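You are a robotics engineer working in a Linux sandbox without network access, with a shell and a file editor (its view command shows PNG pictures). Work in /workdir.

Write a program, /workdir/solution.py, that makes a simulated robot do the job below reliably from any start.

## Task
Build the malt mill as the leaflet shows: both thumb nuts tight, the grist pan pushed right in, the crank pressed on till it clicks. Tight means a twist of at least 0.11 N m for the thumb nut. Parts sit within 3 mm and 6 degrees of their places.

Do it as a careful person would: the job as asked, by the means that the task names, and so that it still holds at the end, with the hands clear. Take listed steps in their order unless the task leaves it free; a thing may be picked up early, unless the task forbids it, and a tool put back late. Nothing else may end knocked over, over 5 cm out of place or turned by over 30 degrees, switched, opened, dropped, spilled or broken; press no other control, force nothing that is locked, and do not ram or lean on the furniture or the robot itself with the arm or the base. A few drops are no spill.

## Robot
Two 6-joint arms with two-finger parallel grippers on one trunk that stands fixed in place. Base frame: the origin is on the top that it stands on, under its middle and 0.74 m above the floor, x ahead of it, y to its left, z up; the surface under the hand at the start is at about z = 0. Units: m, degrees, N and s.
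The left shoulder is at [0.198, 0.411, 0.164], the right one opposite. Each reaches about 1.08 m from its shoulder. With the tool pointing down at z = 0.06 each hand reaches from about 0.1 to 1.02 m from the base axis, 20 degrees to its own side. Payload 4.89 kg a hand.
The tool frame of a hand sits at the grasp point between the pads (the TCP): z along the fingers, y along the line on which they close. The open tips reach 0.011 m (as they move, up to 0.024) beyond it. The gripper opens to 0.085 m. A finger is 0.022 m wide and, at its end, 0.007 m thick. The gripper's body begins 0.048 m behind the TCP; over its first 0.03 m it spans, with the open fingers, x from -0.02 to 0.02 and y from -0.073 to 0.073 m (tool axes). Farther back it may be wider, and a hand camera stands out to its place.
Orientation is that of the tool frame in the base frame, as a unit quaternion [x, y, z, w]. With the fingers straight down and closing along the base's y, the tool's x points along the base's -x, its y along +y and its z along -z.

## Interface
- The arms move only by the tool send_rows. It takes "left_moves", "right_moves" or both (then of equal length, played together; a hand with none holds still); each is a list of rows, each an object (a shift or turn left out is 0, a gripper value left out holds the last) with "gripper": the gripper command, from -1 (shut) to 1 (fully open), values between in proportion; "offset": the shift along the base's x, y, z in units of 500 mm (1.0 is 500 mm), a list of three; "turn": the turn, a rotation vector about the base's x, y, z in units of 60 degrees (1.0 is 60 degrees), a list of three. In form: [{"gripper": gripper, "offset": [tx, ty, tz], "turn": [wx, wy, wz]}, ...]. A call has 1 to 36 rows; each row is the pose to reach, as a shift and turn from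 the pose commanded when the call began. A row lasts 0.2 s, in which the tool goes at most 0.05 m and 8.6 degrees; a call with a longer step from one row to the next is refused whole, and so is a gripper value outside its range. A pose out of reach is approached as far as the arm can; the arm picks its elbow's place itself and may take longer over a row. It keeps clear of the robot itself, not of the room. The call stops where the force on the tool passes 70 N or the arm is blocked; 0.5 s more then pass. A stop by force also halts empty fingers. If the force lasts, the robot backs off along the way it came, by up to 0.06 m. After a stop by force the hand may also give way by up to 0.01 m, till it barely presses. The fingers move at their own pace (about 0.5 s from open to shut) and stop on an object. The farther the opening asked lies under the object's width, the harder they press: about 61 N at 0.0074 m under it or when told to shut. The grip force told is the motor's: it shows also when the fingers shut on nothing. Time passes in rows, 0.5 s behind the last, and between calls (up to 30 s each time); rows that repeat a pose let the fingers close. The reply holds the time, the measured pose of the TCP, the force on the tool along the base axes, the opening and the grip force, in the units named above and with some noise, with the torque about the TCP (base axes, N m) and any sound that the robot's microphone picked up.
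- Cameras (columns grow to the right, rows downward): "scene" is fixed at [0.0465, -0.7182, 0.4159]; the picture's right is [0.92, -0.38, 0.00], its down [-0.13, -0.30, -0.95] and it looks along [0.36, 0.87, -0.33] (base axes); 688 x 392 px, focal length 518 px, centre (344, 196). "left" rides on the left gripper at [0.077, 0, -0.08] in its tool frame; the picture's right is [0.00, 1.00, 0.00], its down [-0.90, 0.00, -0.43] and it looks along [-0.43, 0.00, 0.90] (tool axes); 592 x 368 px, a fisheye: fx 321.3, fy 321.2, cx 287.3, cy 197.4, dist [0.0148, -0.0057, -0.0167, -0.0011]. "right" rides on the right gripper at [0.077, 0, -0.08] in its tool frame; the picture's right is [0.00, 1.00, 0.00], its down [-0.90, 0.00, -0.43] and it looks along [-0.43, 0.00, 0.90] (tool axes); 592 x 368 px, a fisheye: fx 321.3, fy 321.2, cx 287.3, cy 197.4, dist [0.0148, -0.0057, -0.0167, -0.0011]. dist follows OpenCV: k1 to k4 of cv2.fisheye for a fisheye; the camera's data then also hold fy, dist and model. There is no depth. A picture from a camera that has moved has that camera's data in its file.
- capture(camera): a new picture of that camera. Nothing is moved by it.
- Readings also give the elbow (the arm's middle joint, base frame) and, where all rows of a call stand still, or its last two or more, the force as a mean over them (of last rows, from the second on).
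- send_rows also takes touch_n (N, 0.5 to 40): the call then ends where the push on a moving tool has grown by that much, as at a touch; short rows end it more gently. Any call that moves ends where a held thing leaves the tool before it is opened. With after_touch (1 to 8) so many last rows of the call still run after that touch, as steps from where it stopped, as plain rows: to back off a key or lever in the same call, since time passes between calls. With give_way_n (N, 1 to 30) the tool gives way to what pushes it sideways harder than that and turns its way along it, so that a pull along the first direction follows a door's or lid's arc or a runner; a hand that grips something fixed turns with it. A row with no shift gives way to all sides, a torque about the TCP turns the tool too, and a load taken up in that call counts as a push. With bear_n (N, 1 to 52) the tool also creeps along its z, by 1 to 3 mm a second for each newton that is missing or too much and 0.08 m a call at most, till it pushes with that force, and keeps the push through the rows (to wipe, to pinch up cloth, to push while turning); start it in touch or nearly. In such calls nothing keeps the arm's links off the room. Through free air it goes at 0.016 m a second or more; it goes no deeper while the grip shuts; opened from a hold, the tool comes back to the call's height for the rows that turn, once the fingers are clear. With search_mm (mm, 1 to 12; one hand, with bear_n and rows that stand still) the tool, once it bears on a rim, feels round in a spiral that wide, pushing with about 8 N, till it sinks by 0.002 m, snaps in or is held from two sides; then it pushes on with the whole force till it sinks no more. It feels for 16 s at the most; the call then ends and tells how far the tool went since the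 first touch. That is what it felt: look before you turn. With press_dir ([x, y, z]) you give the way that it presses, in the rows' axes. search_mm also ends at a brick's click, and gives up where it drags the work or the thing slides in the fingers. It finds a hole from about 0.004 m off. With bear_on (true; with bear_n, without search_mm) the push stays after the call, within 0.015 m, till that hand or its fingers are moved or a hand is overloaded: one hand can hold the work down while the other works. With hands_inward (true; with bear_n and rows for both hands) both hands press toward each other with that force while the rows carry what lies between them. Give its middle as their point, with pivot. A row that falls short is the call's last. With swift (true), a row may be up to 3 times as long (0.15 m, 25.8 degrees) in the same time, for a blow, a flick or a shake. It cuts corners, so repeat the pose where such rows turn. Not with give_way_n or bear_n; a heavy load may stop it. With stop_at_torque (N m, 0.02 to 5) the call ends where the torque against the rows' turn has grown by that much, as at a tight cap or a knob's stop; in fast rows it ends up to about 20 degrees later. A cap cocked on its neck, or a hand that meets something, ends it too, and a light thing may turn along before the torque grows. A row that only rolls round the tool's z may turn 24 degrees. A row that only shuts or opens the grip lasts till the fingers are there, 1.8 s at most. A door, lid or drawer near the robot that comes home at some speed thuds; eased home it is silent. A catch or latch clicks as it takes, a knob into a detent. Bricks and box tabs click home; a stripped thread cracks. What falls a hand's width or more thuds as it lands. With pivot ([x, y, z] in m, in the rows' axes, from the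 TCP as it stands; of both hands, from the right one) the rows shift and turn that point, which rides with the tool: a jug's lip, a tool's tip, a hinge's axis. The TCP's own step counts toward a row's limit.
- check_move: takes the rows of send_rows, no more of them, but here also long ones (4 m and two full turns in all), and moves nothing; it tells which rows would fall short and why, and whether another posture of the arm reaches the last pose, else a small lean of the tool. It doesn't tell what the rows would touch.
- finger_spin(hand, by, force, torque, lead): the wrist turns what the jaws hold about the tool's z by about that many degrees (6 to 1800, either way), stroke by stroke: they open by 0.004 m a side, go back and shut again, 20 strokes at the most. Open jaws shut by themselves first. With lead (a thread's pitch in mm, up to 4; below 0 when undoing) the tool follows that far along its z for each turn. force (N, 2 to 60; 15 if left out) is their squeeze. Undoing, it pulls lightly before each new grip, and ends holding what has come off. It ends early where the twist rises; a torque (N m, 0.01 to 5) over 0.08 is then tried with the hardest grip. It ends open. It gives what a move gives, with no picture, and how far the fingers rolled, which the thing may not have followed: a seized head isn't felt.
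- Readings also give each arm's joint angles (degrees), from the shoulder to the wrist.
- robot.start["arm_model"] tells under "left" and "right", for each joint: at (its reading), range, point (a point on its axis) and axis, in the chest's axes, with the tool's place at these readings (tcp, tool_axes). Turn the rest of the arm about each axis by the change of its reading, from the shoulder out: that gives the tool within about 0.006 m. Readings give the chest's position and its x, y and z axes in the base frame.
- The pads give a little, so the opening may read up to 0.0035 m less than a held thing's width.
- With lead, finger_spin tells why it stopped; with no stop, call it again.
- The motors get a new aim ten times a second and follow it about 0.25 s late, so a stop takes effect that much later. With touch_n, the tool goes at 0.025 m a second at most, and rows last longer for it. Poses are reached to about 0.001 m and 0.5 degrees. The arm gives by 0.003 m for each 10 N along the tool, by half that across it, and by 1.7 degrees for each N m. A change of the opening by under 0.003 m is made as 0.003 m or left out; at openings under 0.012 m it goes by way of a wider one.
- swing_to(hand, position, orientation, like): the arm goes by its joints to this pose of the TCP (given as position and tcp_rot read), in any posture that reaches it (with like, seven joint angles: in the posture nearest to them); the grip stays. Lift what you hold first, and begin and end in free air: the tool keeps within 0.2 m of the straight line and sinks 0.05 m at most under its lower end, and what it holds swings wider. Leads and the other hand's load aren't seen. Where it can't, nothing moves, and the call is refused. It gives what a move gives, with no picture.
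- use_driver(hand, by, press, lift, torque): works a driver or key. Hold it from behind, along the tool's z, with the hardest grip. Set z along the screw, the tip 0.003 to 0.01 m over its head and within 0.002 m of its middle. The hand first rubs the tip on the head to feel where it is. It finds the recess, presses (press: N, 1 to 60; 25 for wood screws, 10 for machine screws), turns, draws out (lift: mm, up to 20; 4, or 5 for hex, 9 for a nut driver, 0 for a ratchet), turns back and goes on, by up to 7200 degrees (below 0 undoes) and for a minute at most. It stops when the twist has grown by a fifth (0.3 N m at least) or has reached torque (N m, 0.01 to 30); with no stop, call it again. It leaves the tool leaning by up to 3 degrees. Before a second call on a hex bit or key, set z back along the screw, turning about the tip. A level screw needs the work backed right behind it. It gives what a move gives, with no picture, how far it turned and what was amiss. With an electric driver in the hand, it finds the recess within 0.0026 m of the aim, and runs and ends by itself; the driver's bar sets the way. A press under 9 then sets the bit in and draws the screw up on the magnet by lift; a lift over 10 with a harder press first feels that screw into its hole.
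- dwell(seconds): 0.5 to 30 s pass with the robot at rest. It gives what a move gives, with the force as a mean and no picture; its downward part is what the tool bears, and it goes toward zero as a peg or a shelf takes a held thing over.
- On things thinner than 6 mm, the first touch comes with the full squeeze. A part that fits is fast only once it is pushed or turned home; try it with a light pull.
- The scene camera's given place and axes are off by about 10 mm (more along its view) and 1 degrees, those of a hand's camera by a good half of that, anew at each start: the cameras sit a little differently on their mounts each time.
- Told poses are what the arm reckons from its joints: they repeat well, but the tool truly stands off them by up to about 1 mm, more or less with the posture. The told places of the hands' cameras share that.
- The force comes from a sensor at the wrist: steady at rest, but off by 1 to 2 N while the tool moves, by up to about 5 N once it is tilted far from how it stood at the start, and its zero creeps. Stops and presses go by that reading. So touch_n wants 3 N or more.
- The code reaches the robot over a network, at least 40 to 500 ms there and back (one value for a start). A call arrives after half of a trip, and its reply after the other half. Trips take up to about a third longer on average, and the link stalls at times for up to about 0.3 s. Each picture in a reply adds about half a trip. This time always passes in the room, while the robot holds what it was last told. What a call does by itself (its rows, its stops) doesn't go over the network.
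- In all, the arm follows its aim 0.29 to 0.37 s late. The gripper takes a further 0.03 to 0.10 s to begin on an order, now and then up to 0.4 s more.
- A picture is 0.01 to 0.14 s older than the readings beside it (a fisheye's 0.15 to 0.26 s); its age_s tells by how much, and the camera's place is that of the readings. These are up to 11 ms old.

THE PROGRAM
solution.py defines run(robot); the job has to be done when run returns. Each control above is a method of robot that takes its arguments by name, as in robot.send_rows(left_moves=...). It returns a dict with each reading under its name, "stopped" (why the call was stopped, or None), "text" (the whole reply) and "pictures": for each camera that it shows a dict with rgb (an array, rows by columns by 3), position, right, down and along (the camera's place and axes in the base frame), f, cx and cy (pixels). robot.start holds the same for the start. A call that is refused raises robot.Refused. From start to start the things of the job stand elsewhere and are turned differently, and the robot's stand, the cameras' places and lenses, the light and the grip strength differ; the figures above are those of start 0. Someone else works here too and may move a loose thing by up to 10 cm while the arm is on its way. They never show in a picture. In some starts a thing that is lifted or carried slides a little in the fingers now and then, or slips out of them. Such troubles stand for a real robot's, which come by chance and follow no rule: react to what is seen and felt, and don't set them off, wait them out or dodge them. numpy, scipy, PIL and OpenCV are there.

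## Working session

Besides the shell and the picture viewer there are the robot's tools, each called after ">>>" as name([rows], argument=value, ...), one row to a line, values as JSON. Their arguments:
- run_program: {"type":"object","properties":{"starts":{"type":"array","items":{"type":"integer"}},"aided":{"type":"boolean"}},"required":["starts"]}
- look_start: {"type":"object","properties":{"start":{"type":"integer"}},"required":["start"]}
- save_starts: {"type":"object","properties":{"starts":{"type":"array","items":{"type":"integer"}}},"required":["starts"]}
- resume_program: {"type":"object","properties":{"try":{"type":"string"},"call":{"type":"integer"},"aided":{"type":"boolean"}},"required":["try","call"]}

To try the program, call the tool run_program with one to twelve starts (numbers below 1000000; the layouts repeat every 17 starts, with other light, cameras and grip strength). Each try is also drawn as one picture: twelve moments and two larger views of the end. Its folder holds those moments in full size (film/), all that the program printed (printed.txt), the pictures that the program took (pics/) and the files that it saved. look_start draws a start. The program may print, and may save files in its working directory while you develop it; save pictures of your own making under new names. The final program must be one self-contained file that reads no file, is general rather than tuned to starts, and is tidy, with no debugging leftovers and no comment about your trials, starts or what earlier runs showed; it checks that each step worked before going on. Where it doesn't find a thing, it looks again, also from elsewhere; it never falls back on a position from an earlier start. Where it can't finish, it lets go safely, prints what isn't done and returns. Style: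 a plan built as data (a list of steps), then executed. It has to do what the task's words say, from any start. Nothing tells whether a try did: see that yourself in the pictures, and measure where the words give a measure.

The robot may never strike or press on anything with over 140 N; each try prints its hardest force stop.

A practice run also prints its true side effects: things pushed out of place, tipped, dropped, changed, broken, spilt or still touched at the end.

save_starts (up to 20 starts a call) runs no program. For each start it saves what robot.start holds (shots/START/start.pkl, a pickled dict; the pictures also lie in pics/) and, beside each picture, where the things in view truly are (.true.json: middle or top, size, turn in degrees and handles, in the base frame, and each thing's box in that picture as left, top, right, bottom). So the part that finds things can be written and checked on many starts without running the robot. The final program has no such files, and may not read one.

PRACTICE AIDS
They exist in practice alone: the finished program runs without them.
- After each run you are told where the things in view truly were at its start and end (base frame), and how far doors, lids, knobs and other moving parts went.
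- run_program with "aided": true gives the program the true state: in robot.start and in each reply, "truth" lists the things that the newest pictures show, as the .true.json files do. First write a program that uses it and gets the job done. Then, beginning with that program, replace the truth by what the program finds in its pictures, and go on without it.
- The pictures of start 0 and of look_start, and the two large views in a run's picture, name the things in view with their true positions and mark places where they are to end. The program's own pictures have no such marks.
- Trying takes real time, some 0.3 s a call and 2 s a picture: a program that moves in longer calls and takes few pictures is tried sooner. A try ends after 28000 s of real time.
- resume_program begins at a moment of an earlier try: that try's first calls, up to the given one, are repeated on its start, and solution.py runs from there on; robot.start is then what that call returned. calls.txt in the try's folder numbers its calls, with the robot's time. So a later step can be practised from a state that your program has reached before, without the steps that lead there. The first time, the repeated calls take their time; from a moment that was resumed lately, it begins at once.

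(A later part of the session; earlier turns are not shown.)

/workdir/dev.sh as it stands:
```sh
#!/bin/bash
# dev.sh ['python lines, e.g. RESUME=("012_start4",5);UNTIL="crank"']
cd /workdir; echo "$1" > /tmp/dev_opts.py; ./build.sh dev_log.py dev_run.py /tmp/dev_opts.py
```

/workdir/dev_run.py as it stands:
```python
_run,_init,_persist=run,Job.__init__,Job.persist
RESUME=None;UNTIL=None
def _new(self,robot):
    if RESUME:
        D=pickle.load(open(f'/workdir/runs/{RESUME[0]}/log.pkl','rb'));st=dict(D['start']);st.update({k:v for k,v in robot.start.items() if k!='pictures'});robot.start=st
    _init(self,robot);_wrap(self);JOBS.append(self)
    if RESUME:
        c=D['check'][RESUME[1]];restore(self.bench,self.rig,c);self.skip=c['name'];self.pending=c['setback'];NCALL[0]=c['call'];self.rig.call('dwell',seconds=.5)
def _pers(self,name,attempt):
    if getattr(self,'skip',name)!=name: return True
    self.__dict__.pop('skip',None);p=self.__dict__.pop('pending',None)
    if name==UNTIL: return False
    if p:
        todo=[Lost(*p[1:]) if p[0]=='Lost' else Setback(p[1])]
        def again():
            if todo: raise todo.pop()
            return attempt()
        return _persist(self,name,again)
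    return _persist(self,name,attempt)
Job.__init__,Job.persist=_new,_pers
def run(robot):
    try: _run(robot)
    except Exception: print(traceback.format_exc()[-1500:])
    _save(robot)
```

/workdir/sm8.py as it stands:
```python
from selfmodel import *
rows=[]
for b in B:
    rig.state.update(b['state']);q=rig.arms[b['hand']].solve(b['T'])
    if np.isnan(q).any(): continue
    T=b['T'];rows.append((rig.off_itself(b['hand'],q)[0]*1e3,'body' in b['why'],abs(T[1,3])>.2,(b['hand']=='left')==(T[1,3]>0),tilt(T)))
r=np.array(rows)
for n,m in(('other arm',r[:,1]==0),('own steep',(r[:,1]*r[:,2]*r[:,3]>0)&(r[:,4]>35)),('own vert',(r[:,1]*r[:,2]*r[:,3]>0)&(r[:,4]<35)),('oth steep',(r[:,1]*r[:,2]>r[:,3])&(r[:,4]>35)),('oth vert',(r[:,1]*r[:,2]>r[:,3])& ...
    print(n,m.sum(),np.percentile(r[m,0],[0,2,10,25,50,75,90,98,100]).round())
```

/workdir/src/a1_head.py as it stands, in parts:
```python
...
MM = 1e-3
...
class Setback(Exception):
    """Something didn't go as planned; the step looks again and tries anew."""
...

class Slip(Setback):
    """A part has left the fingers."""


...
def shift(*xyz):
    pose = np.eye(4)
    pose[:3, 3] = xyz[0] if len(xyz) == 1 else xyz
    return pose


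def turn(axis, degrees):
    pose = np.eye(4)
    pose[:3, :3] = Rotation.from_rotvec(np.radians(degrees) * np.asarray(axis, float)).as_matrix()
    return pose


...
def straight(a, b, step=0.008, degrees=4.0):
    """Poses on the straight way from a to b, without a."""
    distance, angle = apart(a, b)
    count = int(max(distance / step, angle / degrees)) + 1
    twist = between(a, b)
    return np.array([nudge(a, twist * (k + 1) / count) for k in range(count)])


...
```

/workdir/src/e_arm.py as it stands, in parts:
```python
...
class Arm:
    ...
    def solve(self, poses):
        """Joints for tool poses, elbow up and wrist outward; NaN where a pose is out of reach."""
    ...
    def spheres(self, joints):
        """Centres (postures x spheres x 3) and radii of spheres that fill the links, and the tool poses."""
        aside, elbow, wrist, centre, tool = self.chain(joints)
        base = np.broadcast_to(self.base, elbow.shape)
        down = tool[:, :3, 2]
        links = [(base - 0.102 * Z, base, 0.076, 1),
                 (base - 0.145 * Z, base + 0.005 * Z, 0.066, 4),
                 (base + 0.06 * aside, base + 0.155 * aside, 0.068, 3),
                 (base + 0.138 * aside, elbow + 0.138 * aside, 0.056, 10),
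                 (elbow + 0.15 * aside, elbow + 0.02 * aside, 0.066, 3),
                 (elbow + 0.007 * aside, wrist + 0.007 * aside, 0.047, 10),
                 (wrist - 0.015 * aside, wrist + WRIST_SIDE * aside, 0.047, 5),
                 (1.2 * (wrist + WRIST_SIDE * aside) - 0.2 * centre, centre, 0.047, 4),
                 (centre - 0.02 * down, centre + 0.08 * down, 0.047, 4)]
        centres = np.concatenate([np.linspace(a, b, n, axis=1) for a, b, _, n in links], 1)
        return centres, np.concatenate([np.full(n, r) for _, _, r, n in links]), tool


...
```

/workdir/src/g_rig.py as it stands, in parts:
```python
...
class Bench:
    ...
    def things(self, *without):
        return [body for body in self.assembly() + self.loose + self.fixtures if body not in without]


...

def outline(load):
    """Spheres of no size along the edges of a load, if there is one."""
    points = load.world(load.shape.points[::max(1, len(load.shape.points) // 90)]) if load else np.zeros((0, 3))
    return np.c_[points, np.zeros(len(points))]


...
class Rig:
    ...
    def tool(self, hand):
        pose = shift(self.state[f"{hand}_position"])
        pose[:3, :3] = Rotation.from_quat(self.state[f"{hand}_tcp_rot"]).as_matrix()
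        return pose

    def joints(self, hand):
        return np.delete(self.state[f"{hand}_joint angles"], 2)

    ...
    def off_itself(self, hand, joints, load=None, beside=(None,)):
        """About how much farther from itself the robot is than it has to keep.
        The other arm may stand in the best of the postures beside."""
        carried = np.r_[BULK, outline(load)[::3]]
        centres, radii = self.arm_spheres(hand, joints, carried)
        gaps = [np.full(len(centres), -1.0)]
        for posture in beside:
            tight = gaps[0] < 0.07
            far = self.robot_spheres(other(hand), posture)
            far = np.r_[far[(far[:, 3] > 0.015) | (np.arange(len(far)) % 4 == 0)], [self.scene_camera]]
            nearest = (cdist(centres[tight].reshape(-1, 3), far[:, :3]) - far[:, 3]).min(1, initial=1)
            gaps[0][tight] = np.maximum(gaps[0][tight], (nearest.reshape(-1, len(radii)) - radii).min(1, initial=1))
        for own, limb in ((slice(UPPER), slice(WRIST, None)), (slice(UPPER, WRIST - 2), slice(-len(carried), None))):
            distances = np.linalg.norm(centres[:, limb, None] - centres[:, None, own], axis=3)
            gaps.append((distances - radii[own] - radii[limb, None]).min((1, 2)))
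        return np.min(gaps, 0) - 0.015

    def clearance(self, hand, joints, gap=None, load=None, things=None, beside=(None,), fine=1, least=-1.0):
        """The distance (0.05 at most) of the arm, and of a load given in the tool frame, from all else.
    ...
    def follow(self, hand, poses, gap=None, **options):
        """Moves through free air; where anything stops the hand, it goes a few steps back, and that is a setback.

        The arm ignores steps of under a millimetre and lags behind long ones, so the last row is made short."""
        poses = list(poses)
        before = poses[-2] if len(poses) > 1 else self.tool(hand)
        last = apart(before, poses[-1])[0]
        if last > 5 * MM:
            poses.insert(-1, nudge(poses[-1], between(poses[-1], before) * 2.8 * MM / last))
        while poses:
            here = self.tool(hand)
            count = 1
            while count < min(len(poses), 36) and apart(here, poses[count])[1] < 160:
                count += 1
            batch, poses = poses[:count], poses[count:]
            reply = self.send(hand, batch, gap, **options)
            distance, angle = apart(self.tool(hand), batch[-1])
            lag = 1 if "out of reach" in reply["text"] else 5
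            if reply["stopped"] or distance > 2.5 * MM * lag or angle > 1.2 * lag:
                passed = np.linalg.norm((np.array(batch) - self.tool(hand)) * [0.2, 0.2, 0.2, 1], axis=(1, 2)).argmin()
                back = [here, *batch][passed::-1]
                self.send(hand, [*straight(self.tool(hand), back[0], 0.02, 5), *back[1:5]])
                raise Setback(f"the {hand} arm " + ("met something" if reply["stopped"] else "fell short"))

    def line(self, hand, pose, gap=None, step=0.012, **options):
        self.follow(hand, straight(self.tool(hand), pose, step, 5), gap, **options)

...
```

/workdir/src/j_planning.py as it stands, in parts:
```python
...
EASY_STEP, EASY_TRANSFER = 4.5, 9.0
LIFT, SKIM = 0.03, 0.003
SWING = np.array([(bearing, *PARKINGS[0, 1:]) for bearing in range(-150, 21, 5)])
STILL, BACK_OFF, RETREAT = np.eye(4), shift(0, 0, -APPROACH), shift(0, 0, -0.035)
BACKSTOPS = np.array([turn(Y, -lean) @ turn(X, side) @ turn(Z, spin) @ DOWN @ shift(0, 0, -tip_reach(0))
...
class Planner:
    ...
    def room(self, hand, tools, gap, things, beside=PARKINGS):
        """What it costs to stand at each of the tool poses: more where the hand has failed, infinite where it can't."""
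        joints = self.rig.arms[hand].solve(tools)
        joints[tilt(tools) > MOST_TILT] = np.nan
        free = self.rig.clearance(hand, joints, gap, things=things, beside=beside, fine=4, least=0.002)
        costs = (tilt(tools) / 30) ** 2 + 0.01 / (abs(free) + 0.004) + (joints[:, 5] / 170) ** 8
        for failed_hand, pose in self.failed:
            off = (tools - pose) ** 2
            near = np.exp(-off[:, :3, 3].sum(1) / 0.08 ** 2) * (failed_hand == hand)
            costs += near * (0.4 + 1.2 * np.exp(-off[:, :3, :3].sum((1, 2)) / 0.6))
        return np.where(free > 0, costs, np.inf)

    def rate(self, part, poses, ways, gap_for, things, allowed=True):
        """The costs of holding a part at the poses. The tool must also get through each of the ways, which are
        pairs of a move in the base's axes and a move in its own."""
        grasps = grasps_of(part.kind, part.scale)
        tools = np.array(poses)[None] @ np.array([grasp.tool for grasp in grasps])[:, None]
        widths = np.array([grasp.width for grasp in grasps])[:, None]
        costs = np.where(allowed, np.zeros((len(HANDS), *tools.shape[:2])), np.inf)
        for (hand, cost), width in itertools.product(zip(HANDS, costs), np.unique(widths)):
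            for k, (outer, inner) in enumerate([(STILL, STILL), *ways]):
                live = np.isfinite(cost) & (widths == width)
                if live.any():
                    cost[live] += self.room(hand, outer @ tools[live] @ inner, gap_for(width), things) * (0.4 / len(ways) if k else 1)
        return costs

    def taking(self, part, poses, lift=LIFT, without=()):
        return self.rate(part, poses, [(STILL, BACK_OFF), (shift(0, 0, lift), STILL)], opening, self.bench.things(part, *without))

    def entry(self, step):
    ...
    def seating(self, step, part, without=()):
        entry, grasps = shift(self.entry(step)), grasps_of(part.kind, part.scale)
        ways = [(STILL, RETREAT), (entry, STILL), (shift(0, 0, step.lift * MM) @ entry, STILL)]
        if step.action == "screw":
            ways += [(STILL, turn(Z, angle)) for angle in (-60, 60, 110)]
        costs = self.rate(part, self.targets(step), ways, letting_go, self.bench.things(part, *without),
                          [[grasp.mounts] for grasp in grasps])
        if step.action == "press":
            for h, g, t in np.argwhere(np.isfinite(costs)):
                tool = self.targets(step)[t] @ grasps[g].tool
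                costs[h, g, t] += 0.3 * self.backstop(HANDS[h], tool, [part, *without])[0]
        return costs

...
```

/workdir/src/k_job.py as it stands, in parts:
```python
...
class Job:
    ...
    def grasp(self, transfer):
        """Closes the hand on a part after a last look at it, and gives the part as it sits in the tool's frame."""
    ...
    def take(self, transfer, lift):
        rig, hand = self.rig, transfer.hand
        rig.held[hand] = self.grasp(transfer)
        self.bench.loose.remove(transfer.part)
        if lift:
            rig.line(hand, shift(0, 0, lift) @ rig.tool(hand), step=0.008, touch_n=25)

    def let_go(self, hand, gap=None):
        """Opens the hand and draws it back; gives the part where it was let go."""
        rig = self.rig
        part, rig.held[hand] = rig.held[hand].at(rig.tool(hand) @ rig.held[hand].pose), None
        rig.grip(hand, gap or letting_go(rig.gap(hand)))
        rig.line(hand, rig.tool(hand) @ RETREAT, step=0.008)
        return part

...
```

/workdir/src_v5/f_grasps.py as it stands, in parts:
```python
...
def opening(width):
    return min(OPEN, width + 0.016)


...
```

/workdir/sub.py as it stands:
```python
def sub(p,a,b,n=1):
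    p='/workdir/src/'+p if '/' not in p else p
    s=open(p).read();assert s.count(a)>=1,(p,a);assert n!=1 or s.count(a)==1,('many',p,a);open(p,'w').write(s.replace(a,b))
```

```bash
cd /workdir && sed -i 's/def outline(load)/def edge_spheres(load)/; s/outline(load)/edge_spheres(load)/g; s/return np.min(gaps, 0) - 0.015/return np.min(gaps, 0) - 0.009/' src/g_rig.py && sed -i 's/base, 0.076, 1/base, 0.082, 1/' src/e_arm.py && python3 sm8.py; cat src/i_looking.py
```

```text
other arm 42 [-20. -18. -14. -11.  -7.  -3.  -0.   2.   3.]
own steep 166 [-16. -10.  -5.   0.   6.  10.  12.  14.  17.]
own vert 97 [-19. -16. -13.  -8.  -0.   5.  10.  13.  14.]
oth steep 76 [-8. -6. -2.  2.  7. 10. 13. 16. 18.]
oth vert 46 [-10.  -9.  -6.  -2.   1.   6.  10.  12.  15.]


# ---------------------------------------------------------------- looking

VANTAGES = np.array([turn(Z, yaw) @ DOWN @ turn(Y, pitch) @ turn(X, roll)
                     for yaw in range(0, 360, 30) for pitch in (-20, 0, 20, 40) for roll in (-20, 0, 20)])
FIRST_SPOTS = [(0.45, 0.42), (0.15, 0.2), (0.3, -0.03), (0.5, 0.05)]
CLOSE_SPOTS = [(0.25, 0.56), (0.48, 0.48), (0.3, 0.33), (0.1, 0.2), (0.28, 0.08), (0.5, 0.16)]
CALIBRATION_VIEWS = [(0.34, 0), (0.17, 55), (0.16, 0), (0.3, 42), (0.17, 55), (0.16, 42), (0.17, 0)]


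def half_turned(body):
    return [body.at(body.pose @ way) for way in HALF_TURN]


class Lookout:
    """Takes the hand cameras to where they see well, and keeps the bench up to date."""

    def __init__(self, rig):
        self.rig, self.bench = rig, rig.bench
        self.doubted = set()

    def look_at(self, target, distance, hands=HANDS, slant=0, unlike=(), subjects=()):
        """A list with one view of the target, about that slanted and unlike the given views; empty if none is free."""
        rig, cameras = self.rig, VANTAGES @ CAMERA
        sights = unit(cameras[:, :3, :3] @ [0, -0.1, 1])
        tools = VANTAGES.copy()
        tools[:, :3, 3] = target - distance * sights - cameras[:, :3, 3]
        tools[:, :3, 3] += sights * (rig.rise(tools) / sights[:, 2])[:, None]
        eyes = tools[:, :3, 3] + cameras[:, :3, 3]
        cost = abs(np.degrees(np.arccos(-sights[:, 2])) - slant) / 12 + tilt(tools) / 40
        for body in self.bench.things(*subjects):
            cost += 6 * body.hides(eyes, target, 0.008)
        for view in unlike:
            likeness = np.einsum("nij,ij->n", cameras[:, :3, :3], view.pose[:3, :3]) - 3
            cost += 2 * np.exp(likeness / 0.8) + np.exp(-(np.linalg.norm(eyes - view.eye, axis=1) / (0.5 * distance)) ** 2)
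        options = []
        for hand in hands:
            joints = rig.arms[hand].solve(tools)
            free = rig.clearance(hand, joints, beside=PARKINGS, least=0.02)
            for k in np.flatnonzero(free > 0):
                spheres = np.r_[rig.robot_spheres(hand, joints[k])[:WRIST], rig.robot_spheres(other(hand))[:SHOULDER]]
                offsets = spheres[:, :3] - target
                along = np.clip(-offsets @ sights[k], 0, distance)
                hidden = (np.linalg.norm(offsets + along[:, None] * sights[k], axis=1) < spheres[:, 3] + 0.01).any()
                options.append((cost[k] + 6 * hidden - 20 * free[k] + abs(joints[k] - rig.joints(hand)).max() / 120
                                + (not rig.parked(other(hand))) + max(0, -4 * rig.arms[hand].side * target[1]), hand, k))
        for _, hand, k in sorted(options)[:3]:
            with suppress(NoWay):
                rig.make_way(hand, tools[k])
                rig.reach(hand, tools[k])
                return [rig.capture(hand)]
        return []

    def look_round(self, target, distances, slant=25, **choice):
        views = []
        for distance in distances:
            views += self.look_at(target, distance, slant=slant, unlike=views, **choice)
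        return views

    def sweep(self, spots, distance, slant=0):
        """Views of spots on each hand's side of the table."""
        return [view for hand, arm in self.rig.arms.items() for x, y in spots
                for view in self.look_at(np.array([x, y * arm.side, self.bench.table]), distance, [hand], slant)]

    # -------- the first look

    def survey(self):
        """Finds the frame and the tall things from high up, calibrates the cameras, then finds the parts."""
        rig, bench = self.rig, self.bench
        for hand in HANDS:
            if rig.tool(hand)[2, 3] < bench.unseen + 0.06:
                rig.line(hand, shift(0, 0, bench.unseen + 0.07 - rig.tool(hand)[2, 3]) @ rig.tool(hand))
        views, tall = [], {}
        for slant in (0, 20, 10):
            views += self.sweep(FIRST_SPOTS, 0.47 + 0.002 * slant, slant)
            for mount in rig.mounts.values():
                mount.learn_backdrops([view for view in views if view.mount is mount])
            chart = Chart(views, bench.table, [MAST])
            self.map_table(chart)
            tall = {body.kind: body for body in chart.find({"frame": 1, "leaflet": 1, "hopper": 1}, 1.0, bench.area, True)}
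            note("tall", [(kind, show(body.pose), body.scale) for kind, body in tall.items()], "wall", bench.wall)
            if "frame" in tall and "leaflet" in tall:
                break
        if "frame" not in tall:
            raise Setback("the mill frame wasn't found")
        bench.unseen = 0.045 if "hopper" in tall else 0.11
        bench.frame, bench.fixtures = tall.pop("frame"), [MAST, *tall.values()]
        self.calibrate_cameras()
        near = self.sweep(CLOSE_SPOTS, 0.33)
        views += near
        chart = Chart(views, bench.table, [MAST])
        self.map_table(chart)
        bench.fixtures = [MAST]
        if "leaflet" in tall:
            leaflet = tall["leaflet"].at(self.on_table(tall["leaflet"].pose))
            leaflet = fit(leaflet, chart.best_views(leaflet, 5), play(shift(leaflet.middle), (25, 25, 0), (0, 0, 4), 0.06))
            bench.fixtures.append(leaflet)
            bench.area &= ~cells_under(leaflet.at(leaflet.pose @ shift(0, 0.03, 0)), 0.025)
        self.take_stock(views)
        if self.missing():
            self.take_stock(views + self.sweep(CLOSE_SPOTS, 0.28, 25))
        bench.unseen = 0.0
        rollers = [part for part in bench.loose if "roller" in part.kind and part.middle[2] > bench.table + 0.018]
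        if rollers:
            middle = np.mean([roller.pose[:3, 3] for roller in rollers], 0)
            bench.fixtures.append(Body(CRADLE, shift(middle - rollers[0].pose[:3, 3]) @ rollers[0].pose, bench.frame.scale, "cradle"))

    def on_table(self, pose):
        return shift(0, 0, self.bench.table - pose[2, 3]) @ pose

    def map_table(self, chart):
        bare = chart.bare_table()
        outline = cv2.convexHull(np.argwhere(bare)[:, ::-1].astype(np.int32))
        self.bench.area = cv2.erode(cv2.fillConvexPoly(np.zeros(bare.shape, np.uint8), outline, 1), np.ones((9, 9))) > 0
        normals = np.array([turn(Z, angle)[:3, 0] for angle in range(-20, 21)])
        inner, outer = np.percentile(GRID[bare] @ normals[:, :2].T, (94, 99.5), 0)
        straightest = np.argmin(outer - inner)
        self.bench.wall = normals[straightest], outer[straightest]

    def calibrate_cameras(self):
        """Calibrates each hand's camera on the frame, with more views till both agree on where it stands."""
        bench, views = self.bench, {hand: [] for hand in HANDS}
        for _ in range(3):
            frames = []
            for hand, own in views.items():
                for distance, slant in CALIBRATION_VIEWS:
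                    own += self.look_at(bench.frame.world([0, 0, 0.08]), distance, [hand], slant, own, [bench.frame])
                self.rig.mounts[hand].error = np.eye(4)
                frames.append(max(half_turned(calibrate(bench.frame, own)), key=lambda body: support(body, own)))
                note("calibrated", hand, [tilt(view.tool).round() for view in own], show(frames[-1].pose), frames[-1].scale, show(own[0].mount.error), [support(b, own) for b in half_turned(frames[-1])])
            both = sum(views.values(), [])
            bench.frame = max(frames, key=lambda body: support(body, both))
            if apart(frames[0].pose, frames[1].pose)[0] < 2.5 * MM and min(map(support, frames, views.values())) > 0.33:
                bench.table = np.mean([frame.pose[2, 3] for frame in frames])
                bench.frame.pose, bench.frame.scale = self.on_table(bench.frame.pose), np.mean([frame.scale for frame in frames])
                return
        raise Setback("the cameras couldn't be calibrated on the frame")

    # -------- loose parts

    def missing(self):
        bench = self.bench
        kinds = [part.kind for part in [*bench.loose, *bench.mounted.values(), *filter(None, self.rig.held.values())]]
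        return {kind: count - kinds.count(kind) for kind, count in COUNTS.items() if count > kinds.count(kind)}

    def take_stock(self, views):
        """Forgets the parts that the views show to be gone, and looks in them for all that are missing."""
        bench = self.bench
        bench.loose = [part for part in bench.loose if not gone(part, views, bench.things(part))]
        bench.loose += Chart(views, bench.table, bench.things()).find(self.missing(), bench.frame.scale, bench.area)
        note("stock", [(part.kind, (part.middle * 1e3).round().tolist()) for part in bench.loose], "missing", self.missing())

    def look_for(self, kind, place):
        """Looks for a missing part, first around a place and then all over the table."""
        place, views = np.r_[place[:2], self.bench.table], []
        for looks in (lambda: self.look_round(place, (0.3, 0.3, 0.3), 20), lambda: self.sweep(CLOSE_SPOTS, 0.33),
                      lambda: self.sweep(CLOSE_SPOTS + FIRST_SPOTS, 0.3, 30)):
            views += looks()
            self.take_stock(views)
            if kind in self.missing():
                self.search_seat(kind)
            if kind not in self.missing():
                return

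    def search_seat(self, kind):
        """Looks whether a part of that kind lies loose in or on the next seat for one."""
        bench = self.bench
        step = next(step for step in PLAN if step.kind == kind and step.name not in bench.mounted)
        part = bench.placed(at_seat(step, bench.frame.scale))
        seen, share = self.seated(part, self.look_round(part.middle, (0.2, 0.2), 35, subjects=bench.assembly()))
        if share > 1.4 * least_support(kind):
            bench.loose.append(seen)

    def review(self, views, *without):
        """Makes sure that nobody has moved the parts that the views show; each is doubted only once a step."""
        for part in [self.bench.frame, *self.bench.loose]:
            if part not in self.doubted.union(without) and gone(part, views, self.bench.things(part) + self.rig.loads()):
                self.doubted.add(part)
                raise Doubt(part)

    def on_frame(self, part):
        return part.world(part.shape.corners)[:, 2].min() > self.bench.table + 0.012

    def inspect(self, part):
        """Makes sure from close by how a loose part lies; a part that isn't there is forgotten."""
        bench, others = self.bench, self.bench.things(part)
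        views = self.look_round(part.middle, [0.16 + part.radius] * 2, subjects=[part])
        guesses = [part] if self.on_frame(part) else half_turned(part)
        options = [fit(guess, views, flat_play(part, 5, 10), others) for guess in guesses]
        shares = [evidence(option, views, others) for option in options]
        if not self.on_frame(part) and (part.pose[2, 2] < 0.9 or max(shares) < 0.4):
            chart = Chart(views, bench.table, others)
            near = bench.area & (np.linalg.norm(GRID - part.middle[:2], axis=2) < part.radius + 0.015)
            for rest in RESTS:
                for share, body in chart.candidates(rest, part.scale, near) if rest.kind == part.kind else ():
                    options.append(body)
                    shares.append(0.97 * share)
        best = options[np.argmax(shares)]
        note("inspected", part.kind, show(best.pose), "moved", apart(part.pose, best.pose), np.array(shares), fill(best, views))
        if max(shares) < least_support(part.kind) or fill(best, views) < 0.2:
            bench.loose.remove(part)
            raise Lost(f"the {part.kind} isn't where it was seen", part.kind, part.middle)
        part.pose = best.pose
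        self.review(views, part)

    # -------- the frame and what is mounted on it

    def track_frame(self, views, held=()):
        """Fits the frame anew if the views show enough of it."""
        bench = self.bench
        frame, others = bench.frame.at(self.on_table(bench.frame.pose)), bench.things(bench.frame) + list(held)
        if tally(frame, views, others)[1] < 60:
            return
        tight = play(shift(frame.middle), (1, 1, 0.5), (0, 0, 1))
        best = refine(frame, views, tight, others)
        for reach in (2.5, 12):
            if reach < 5 or support(best, views, others) < 0.4:
                moved = refine(search(frame, views, flat_play(frame, reach, reach / 2), others), views, tight, others)
                best = moved if support(moved, views, others) > 1.1 * support(best, views, others) else best
        note("frame", show(inv(bench.frame.pose) @ best.pose), support(best, views, others))
        if support(best, views, others) < 0.25:
            raise Doubt(bench.frame)
        bench.frame.pose = best.pose

    def find_frame(self):
        bench, views = self.bench, []
        for distance in (0.38, 0.45):
            views += self.look_round(bench.frame.middle, [distance] * 3, 15, subjects=bench.assembly())
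            chart = Chart(views, bench.table, bench.fixtures)
            found = [body for frame in chart.find({"frame": 1}, bench.frame.scale, bench.area) for body in half_turned(frame)]
            if found:
                bench.frame.pose = min(found, key=lambda body: apart(body.pose, bench.frame.pose)[1]).pose
                self.track_frame(views)
                return
        raise Setback("the mill frame wasn't found again")

    def seated(self, part, views):
        """A mounted part as the views show it, and its support; it counts as off its seat only if that fits clearly better."""
        others = [body for body in self.bench.things() if apart(body.pose, part.pose)[0] > MM or body.kind != part.kind]
        spin = 0 if "roller" in part.kind else 1
        best = refine(part, views, play(part.pose, (0.5, 0.5, 0.3), (0.5 * spin, 0.5, 0.5)), others)
        astray = fit(part, views, play(shift(part.middle), (5, 5, 10), (10, 10, 10)), others)
        shares = [support(body, views, others) for body in (best, astray)]
        note("seated", part.kind, len(views), show(inv(part.pose) @ best.pose), show(inv(part.pose) @ astray.pose), np.array(shares))
        return (astray, shares[1]) if shares[1] > 1.3 * shares[0] else (best, shares[0])
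```

```bash
cd /workdir && cat > e_.py <<'EOF'
from sub import sub
sub('j_planning.py','''LIFT, SKIM = 0.03, 0.003
''','''LIFT, SKIM = 0.03, 0.003
ELBOW_ROOM = 0.018  # any nearer to itself, the robot may decline to go
''')
sub('j_planning.py','''        for failed_hand, pose in self.failed:''','''        tight = (free > 0) & (free < ELBOW_ROOM)
        if tight.any():
            costs[tight] += 200 * np.maximum(0, ELBOW_ROOM - self.rig.off_itself(hand, joints[tight], beside=beside))
        for failed_hand, pose in self.failed:''')
sub('j_planning.py','''            costs += near * (0.4 + 1.2 * np.exp(-off[:, :3, :3].sum((1, 2)) / 0.6))''','''            turned = off[:, :3, :3].sum((1, 2))
            costs += near * (0.4 + np.exp(-turned / 0.6) + np.exp(-turned / 0.03))''')
sub('j_planning.py','''        """The costs of holding a part at the poses. The tool must also get through each of the ways, which are
        pairs of a move in the base's axes and a move in its own."""''','''        """The costs of holding a part at the poses. The tool should also get through each of the ways: a move in
        the base's axes, a move in its own, and what it costs if it can't."""''')
sub('j_planning.py','''            for k, (outer, inner) in enumerate([(STILL, STILL), *ways]):
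                live = np.isfinite(cost) & (widths == width)
                if live.any():
                    cost[live] += self.room(hand, outer @ tools[live] @ inner, gap_for(width), things) * (0.4 / len(ways) if k else 1)
''','''            for k, (outer, inner, most) in enumerate([(STILL, STILL, np.inf), *ways]):
                live = np.isfinite(cost) & (widths == width)
                if live.any():
                    there = self.room(hand, outer @ tools[live] @ inner, gap_for(width), things)
                    cost[live] += np.minimum(most, there * (0.4 / len(ways) if k else 1))
''')
sub('j_planning.py','''        return self.rate(part, poses, [(STILL, BACK_OFF), (shift(0, 0, lift), STILL)], opening, self.bench.things(part, *without))
''','''        ways = [(STILL, BACK_OFF, np.inf), (shift(0, 0, lift), STILL, 3)]
        return self.rate(part, poses, ways, opening, self.bench.things(part, *without))

    def way_up(self, hand, lift):
        """Where a hand lifts its load to: straight up, or back as it came where the robot is in its own way."""
        rig, here = self.rig, self.rig.tool(hand)
        ends = shift(0, 0, lift) @ here, here @ BACK_OFF
        up, back = (rig.arms[hand].solve(straight(here, end)) for end in ends)
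        roomy = rig.clearance(hand, up).min() > 0 and rig.off_itself(hand, up).min() > ELBOW_ROOM
        return ends[0] if roomy or rig.clearance(hand, back, load=rig.held[hand]).min() < 0 else ends[1]
''')
sub('j_planning.py','''        ways = [(STILL, RETREAT), (entry, STILL), (shift(0, 0, step.lift * MM) @ entry, STILL)]''','''        ways = [(STILL, RETREAT, np.inf), (entry, STILL, np.inf), (shift(0, 0, step.lift * MM) @ entry, STILL, np.inf)]''')
sub('j_planning.py','''(STILL, turn(Z, angle)) for''','''(STILL, turn(Z, angle), np.inf) for''')
sub('k_job.py','''        if lift:
            rig.line(hand, shift(0, 0, lift) @ rig.tool(hand), step=0.008, touch_n=25)
''','''        try:
            if lift:
                rig.line(hand, self.planner.way_up(hand, lift), step=0.008, touch_n=25)
        except Stuck:
            self.bench.loose.append(self.let_go(hand, opening(transfer.grasp.width)))
            raise
''')
sub('a1_head.py','''class Slip(Setback):''','''class Stuck(Setback):
    """An arm didn't get through and has gone a few steps back."""


class Slip(Setback):''')
sub('g_rig.py','''raise Setback(f"the {hand} arm " + (''','''raise Stuck(f"the {hand} arm " + (''')
EOF
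python3 e_.py; (python3 plan_study.py 9 14 5 0 1 2 3 4 6 > /tmp/p1.txt 2>&1 &  python3 plan_study.py 13 7 8 10 11 12 15 16 > /tmp/p2.txt 2>&1; wait); cat /tmp/p1.txt /tmp/p2.txt
```

```text
9: strain inf MOVE [0. 0.] -15 c0.5 -> 2.6 [18s] l0.8 r0.8 l1.1 r4.0 l1.2 l3.0 r0.8 r0.8 l3.5 (thumb nut aside l5.4) r0.8 (crank aside l12.2) r3.9 l0.5 r1.2 r4.2 [49s]
14: strain 3.2 [15s] r0.8 r0.9 l1.0 r1.2 r1.2 l3.2 r1.9 (keeper bar aside l19.2) l0.8 l0.9 l0.9 l4.2 l0.5 (pan aside l6.7) l2.6 r6.2 [51s]
5: strain 2.6 [15s] r0.8 r0.9 r2.2 (bearing aside r10.1) r1.6 l1.2 l3.0 l0.8 r2.7 r0.8 r0.8 l4.3 l0.5 (pan aside l3.1) r1.4 r4.1 [46s]
0: strain 13.5 MOVE [ -0. -25.] 0 c0.5 -> 2.6 [29s] l1.0 r1.6 r1.9 l2.2 l1.2 l3.0 l0.9 l1.7 r0.8 r0.8 r4.0 r0.5 l1.3 r4.0 [51s]
1: strain 2.5 [14s] l0.7 r0.8 r0.9 l1.5 l1.2 l2.9 l0.8 r1.7 l0.8 r2.7 r3.8 l0.5 r1.1 l3.9 [39s]
2: strain 2.6 [14s] r0.8 r0.8 l0.9 r1.6 l1.2 r3.0 l0.8 l1.6 r0.8 r0.8 (hopper aside l0.5) l4.0 l0.6 l1.3 l4.1 [42s]
3: strain inf MOVE [ 25. -50.] 15 c0.5 -> 2.5 [22s] r0.7 r0.8 l0.9 r1.0 l1.1 r2.9 r0.8 r1.2 l0.8 (thumb nut aside r3.5) r0.8 r3.8 r0.5 r1.0 r4.6 [52s]
4: strain 2.6 [16s] r0.7 r0.9 r1.1 r1.9 l1.2 l2.9 l0.8 r0.8 l0.8 l1.0 r3.8 l0.5 r1.4 r5.0 [45s]
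6: strain inf MOVE [0. 0.] 15 c0.5 -> 2.7 [15s] l0.9 r1.4 l2.2 l4.4 l1.2 l3.0 r0.8 r1.3 r0.8 l0.9 l4.1 r0.5 r1.2 r6.1 [39s]
13: strain 2.5 [15s] l0.8 l0.8 r1.1 r1.6 l1.1 l2.9 l0.8 l1.5 l0.8 none r2.8 r0.5 l3.4 l4.3 [35s]
7: strain inf (bearing aside) (bearing aside) MOVE [75. 25.] 0 c0.5 -> 2.7 [104s] l0.8 r1.1 l1.2 l7.4 l1.2 r3.1 r0.8 r0.8 l1.0 (thumb nut aside l3.1) l1.0 r4.9 r0.5 l1.6 l4.7 [128s]
8: strain 2.5 [15s] r0.7 r0.8 l1.3 r1.9 r1.1 l2.9 r1.0 r3.5 l1.0 l4.5 r3.8 l0.5 l1.0 l3.8 [39s]
10: strain inf MOVE [-0.  0.] 15 c0.5 -> 2.5 [17s] r0.8 r0.8 l1.7 r3.3 l1.2 l2.9 l0.8 l5.5 r0.8 r0.8 r3.9 r0.5 r4.6 r4.0 [41s]
11: strain 2.7 [15s] l0.8 l0.9 l0.9 l1.2 r1.2 r3.1 r0.9 l1.2 l0.9 l0.9 r3.8 l0.6 l1.8 r4.2 [40s]
12: strain 3.1 [17s] l0.8 r0.8 r0.8 l1.3 l1.2 r3.1 r0.9 r1.9 l0.9 r2.4 l4.2 r0.5 l1.7 l5.9 [44s]
15: strain inf MOVE [0. 0.] 15 c0.5 -> 2.6 [18s] r0.7 l0.9 l0.9 r1.1 l1.2 l2.9 r1.0 r1.6 l0.8 l0.8 (crank aside l5.5) r4.1 l0.5 l1.6 r4.4 [50s]
16: strain 2.5 [14s] l0.7 l0.7 r0.7 l0.8 r1.1 r3.2 l0.8 l0.9 l0.9 l2.6 r4.0 l0.5 l1.1 l3.9 [36s]
```

```bash
cd /workdir
./dev.sh '' && cat dev_log.py nt.sh tr.sh
```

```text
import pickle, time, traceback
LOG=[];TRACE=[];CHECK=[];T0=time.time();NCALL=[0]
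def show(T): return np.r_[(T[:3,3]*1000).round(2),Rotation.from_matrix(T[:3,:3]).as_euler('xyz',degrees=True).round(2)].tolist()
KNOWN=('position','tcp_rot','contact_force','ft_torque','finger_gap','gripper_force','joint angles','elbow','mean force','chest','joints allow','arm_model','pictures','truth','stops so far','taken')
def _fmt(x):
    if isinstance(x,(float,np.floating,np.ndarray)): return str(np.round(x,3).tolist())
    if isinstance(x,(list,tuple)): return '['+','.join(_fmt(y) for y in x)+']'
    return str(x)
def note(*a): TRACE.append('   # '+' '.join(map(_fmt,a)))
def _plain(b): return None if b is None else (b.kind,b.pose.copy(),b.scale)
def _body(p): return None if p is None else MAST if p[0]=='mast' else Body(CRADLE if p[0]=='cradle' else SHAPES[p[0]],p[1].copy(),p[2],p[0])
def dump(job):
    b=job.bench
    return dict(table=b.table,unseen=b.unseen,wall=b.wall,area=None if b.area is None else (np.packbits(b.area),b.area.shape),frame=_plain(b.frame),mounted={k:_plain(v) for k,v in b.mounted.items()},loose=[_plain(x) for x in b.loose],fixtures=[_plain(x) for x in b.fixtures],held={h:_plain(x) for h,x in job.rig.held.items()},mounts={h:(m.told.copy(),m.error.copy(),dict(m.backdrops)) for h,m in job.rig.mounts.items()})
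def restore(bench,rig,c):
    bench.table,bench.unseen,bench.wall=c['table'],c['unseen'],c['wall'] if isinstance(c['wall'],tuple) else (X,c['wall'])
    if c['area']: bench.area=np.unpackbits(c['area'][0])[:np.prod(c['area'][1])].reshape(c['area'][1])>0
    bench.frame=_body(c['frame']);bench.mounted={k:_body(v) for k,v in c['mounted'].items()};bench.loose=list(map(_body,c['loose']));bench.fixtures=list(map(_body,c['fixtures']))
    for h,(t,e,bd) in c['mounts'].items(): m=rig.mounts[h];m.told,m.error,m.backdrops=t.copy(),e.copy(),dict(bd);rig.held[h]=_body(c['held'][h])
def checkpoint(job,name,setback=None):
    CHECK.append(dict(dump(job),name=name,call=NCALL[0],setback=setback and (type(setback).__name__,str(setback),getattr(setback,'kind',None),getattr(setback,'place',None))));TAG[0]=name
    return f'cp{len(CHECK)-1} call {NCALL[0]} real {time.time()-T0:.0f}'
def _wrap(job):
    rig=job.rig;inner=rig.call
    def call(control,**a):
        try: rep=inner(control,**a)
        except Slip: rep={k:v for k,v in rig.state.items() if 'stopped in' not in k and 'out of reach' not in k};TRACE.append('SLIP');record(control,a,rep);raise
        record(control,a,rep);return rep
    def record(control,a,rep):
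        NCALL[0]+=1;n=NCALL[0]
        if control=='capture':
            pic=dict(rep['pictures'][a['camera']]);pic['png']=cv2.imencode('.png',pic.pop('rgb'))[1].tobytes()
            LOG.append(dict(cam=a['camera'],pic=pic,tag=TAG[0],state={k:v for k,v in rig.state.items() if k not in('pictures','truth','text','arm_model')},truth=rep.get('truth'),job=dict(dump(job),area=None)))
            TRACE.append(f"{n} capture {a['camera']} [{len(LOG)-1}]")
        else:
            hs=[h for h in HANDS if h+'_moves' in a or a.get('hand')==h] or HANDS
            o={k:(len(v) if k.endswith('moves') else np.round(v,3).tolist() if isinstance(v,(list,float)) else v) for k,v in a.items()}
            x={k:v for k,v in rep.items() if not any(w in k for w in KNOWN) and k not in('t','text','stopped')}
            TRACE.append(f"{n} t{rep['t']} {control if control!='send_rows' else ''} {o} "+' '.join(f"{(np.array(rep[h+'_position'])*1e3).round(1).tolist()} F{rep[h+'_contact_force']} gap{rep[h+'_finger_gap']*1e3:.1f} g{rep[h+'_gripper_force']}" for h in hs)+(f" STOP {rep['stopped'][:110]}" if rep['stopped'] and not x else '')+(f' {x}' if x else ''))
    rig.call=call
TAG=[''];JOBS=[]
def _save(robot):
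    pickle.dump(dict(start={k:v for k,v in robot.start.items()},log=LOG,check=CHECK,end=dump(JOBS[0])),open('log.pkl','wb'))
    open('trace.txt','w').write('\n'.join(TRACE)+'\n');print('real %.0f'%(time.time()-T0))
def truth_bodies(truth,s=None):
    out=[]
    if s is None: s=[t for t in truth if t['name']=='mill frame'][0]['size'][0]/.1553
    for t in truth:
        n=t['name'];c=np.array(t['centre']);y=t['yaw'];foot=t['foot_top_z'][0]
        k={'mill frame':'frame','bronze bearing':'bearing','malt hopper':'hopper','grist pan':'pan','mill crank':'crank'}.get(n,n)
        if k not in SHAPES: continue
        T=shift(c[0],c[1],foot)@turn(Z,y);sc=s
        if k=='pan':T=T@shift(0,.0108*s,0)
        if 'roller' in k:T=shift(c)@turn(Z,y-90)@shift(-.013*s*(k[0]=='d'),0,0)
        if k=='crank':T=shift(c)@turn(Z,y-90)@shift(-.0366*s,-.033*s,0)@turn(X,90)
        if k=='leaflet':sc=t['size'][0]/.430;T=T@shift(0,-.0996*sc,0)
        out.append(Body(SHAPES[k],T,sc,k))
    return out
#!/bin/bash
# nt.sh RUN [from] [to] [width]: notes only
sed -n "/${2:-cp0}/,/${3:-XXXX}/p" runs/$1/trace.txt | grep '#\|SLIP' | grep -v ' candidate ' | sed 's/   # //;s/, /,/g;s/\([0-9]\.[0-9][0-9][0-9]\)[0-9]*/\1/g' | sed 's/^stock.*missing/stock missing/' | cut -c1-${4:-200}
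#!/bin/bash
# tr.sh run from-pattern to-pattern
sed -n "/$2/,/${3:-XXXX}/p" runs/$1/trace.txt | sed "s/'left_moves'/L/;s/'right_moves'/R/;s/the force on the tool changed by as much as was asked/TOUCH/;s/; the commanded pose now lies on the row's line, as far along as the tool got//;s/; the commanded pose is now the measured one/ CM/;s/stopped in row/row/;s/ hand)/)/;s/'//g;s/, /,/g" | cut -c1-${4:-260}
```

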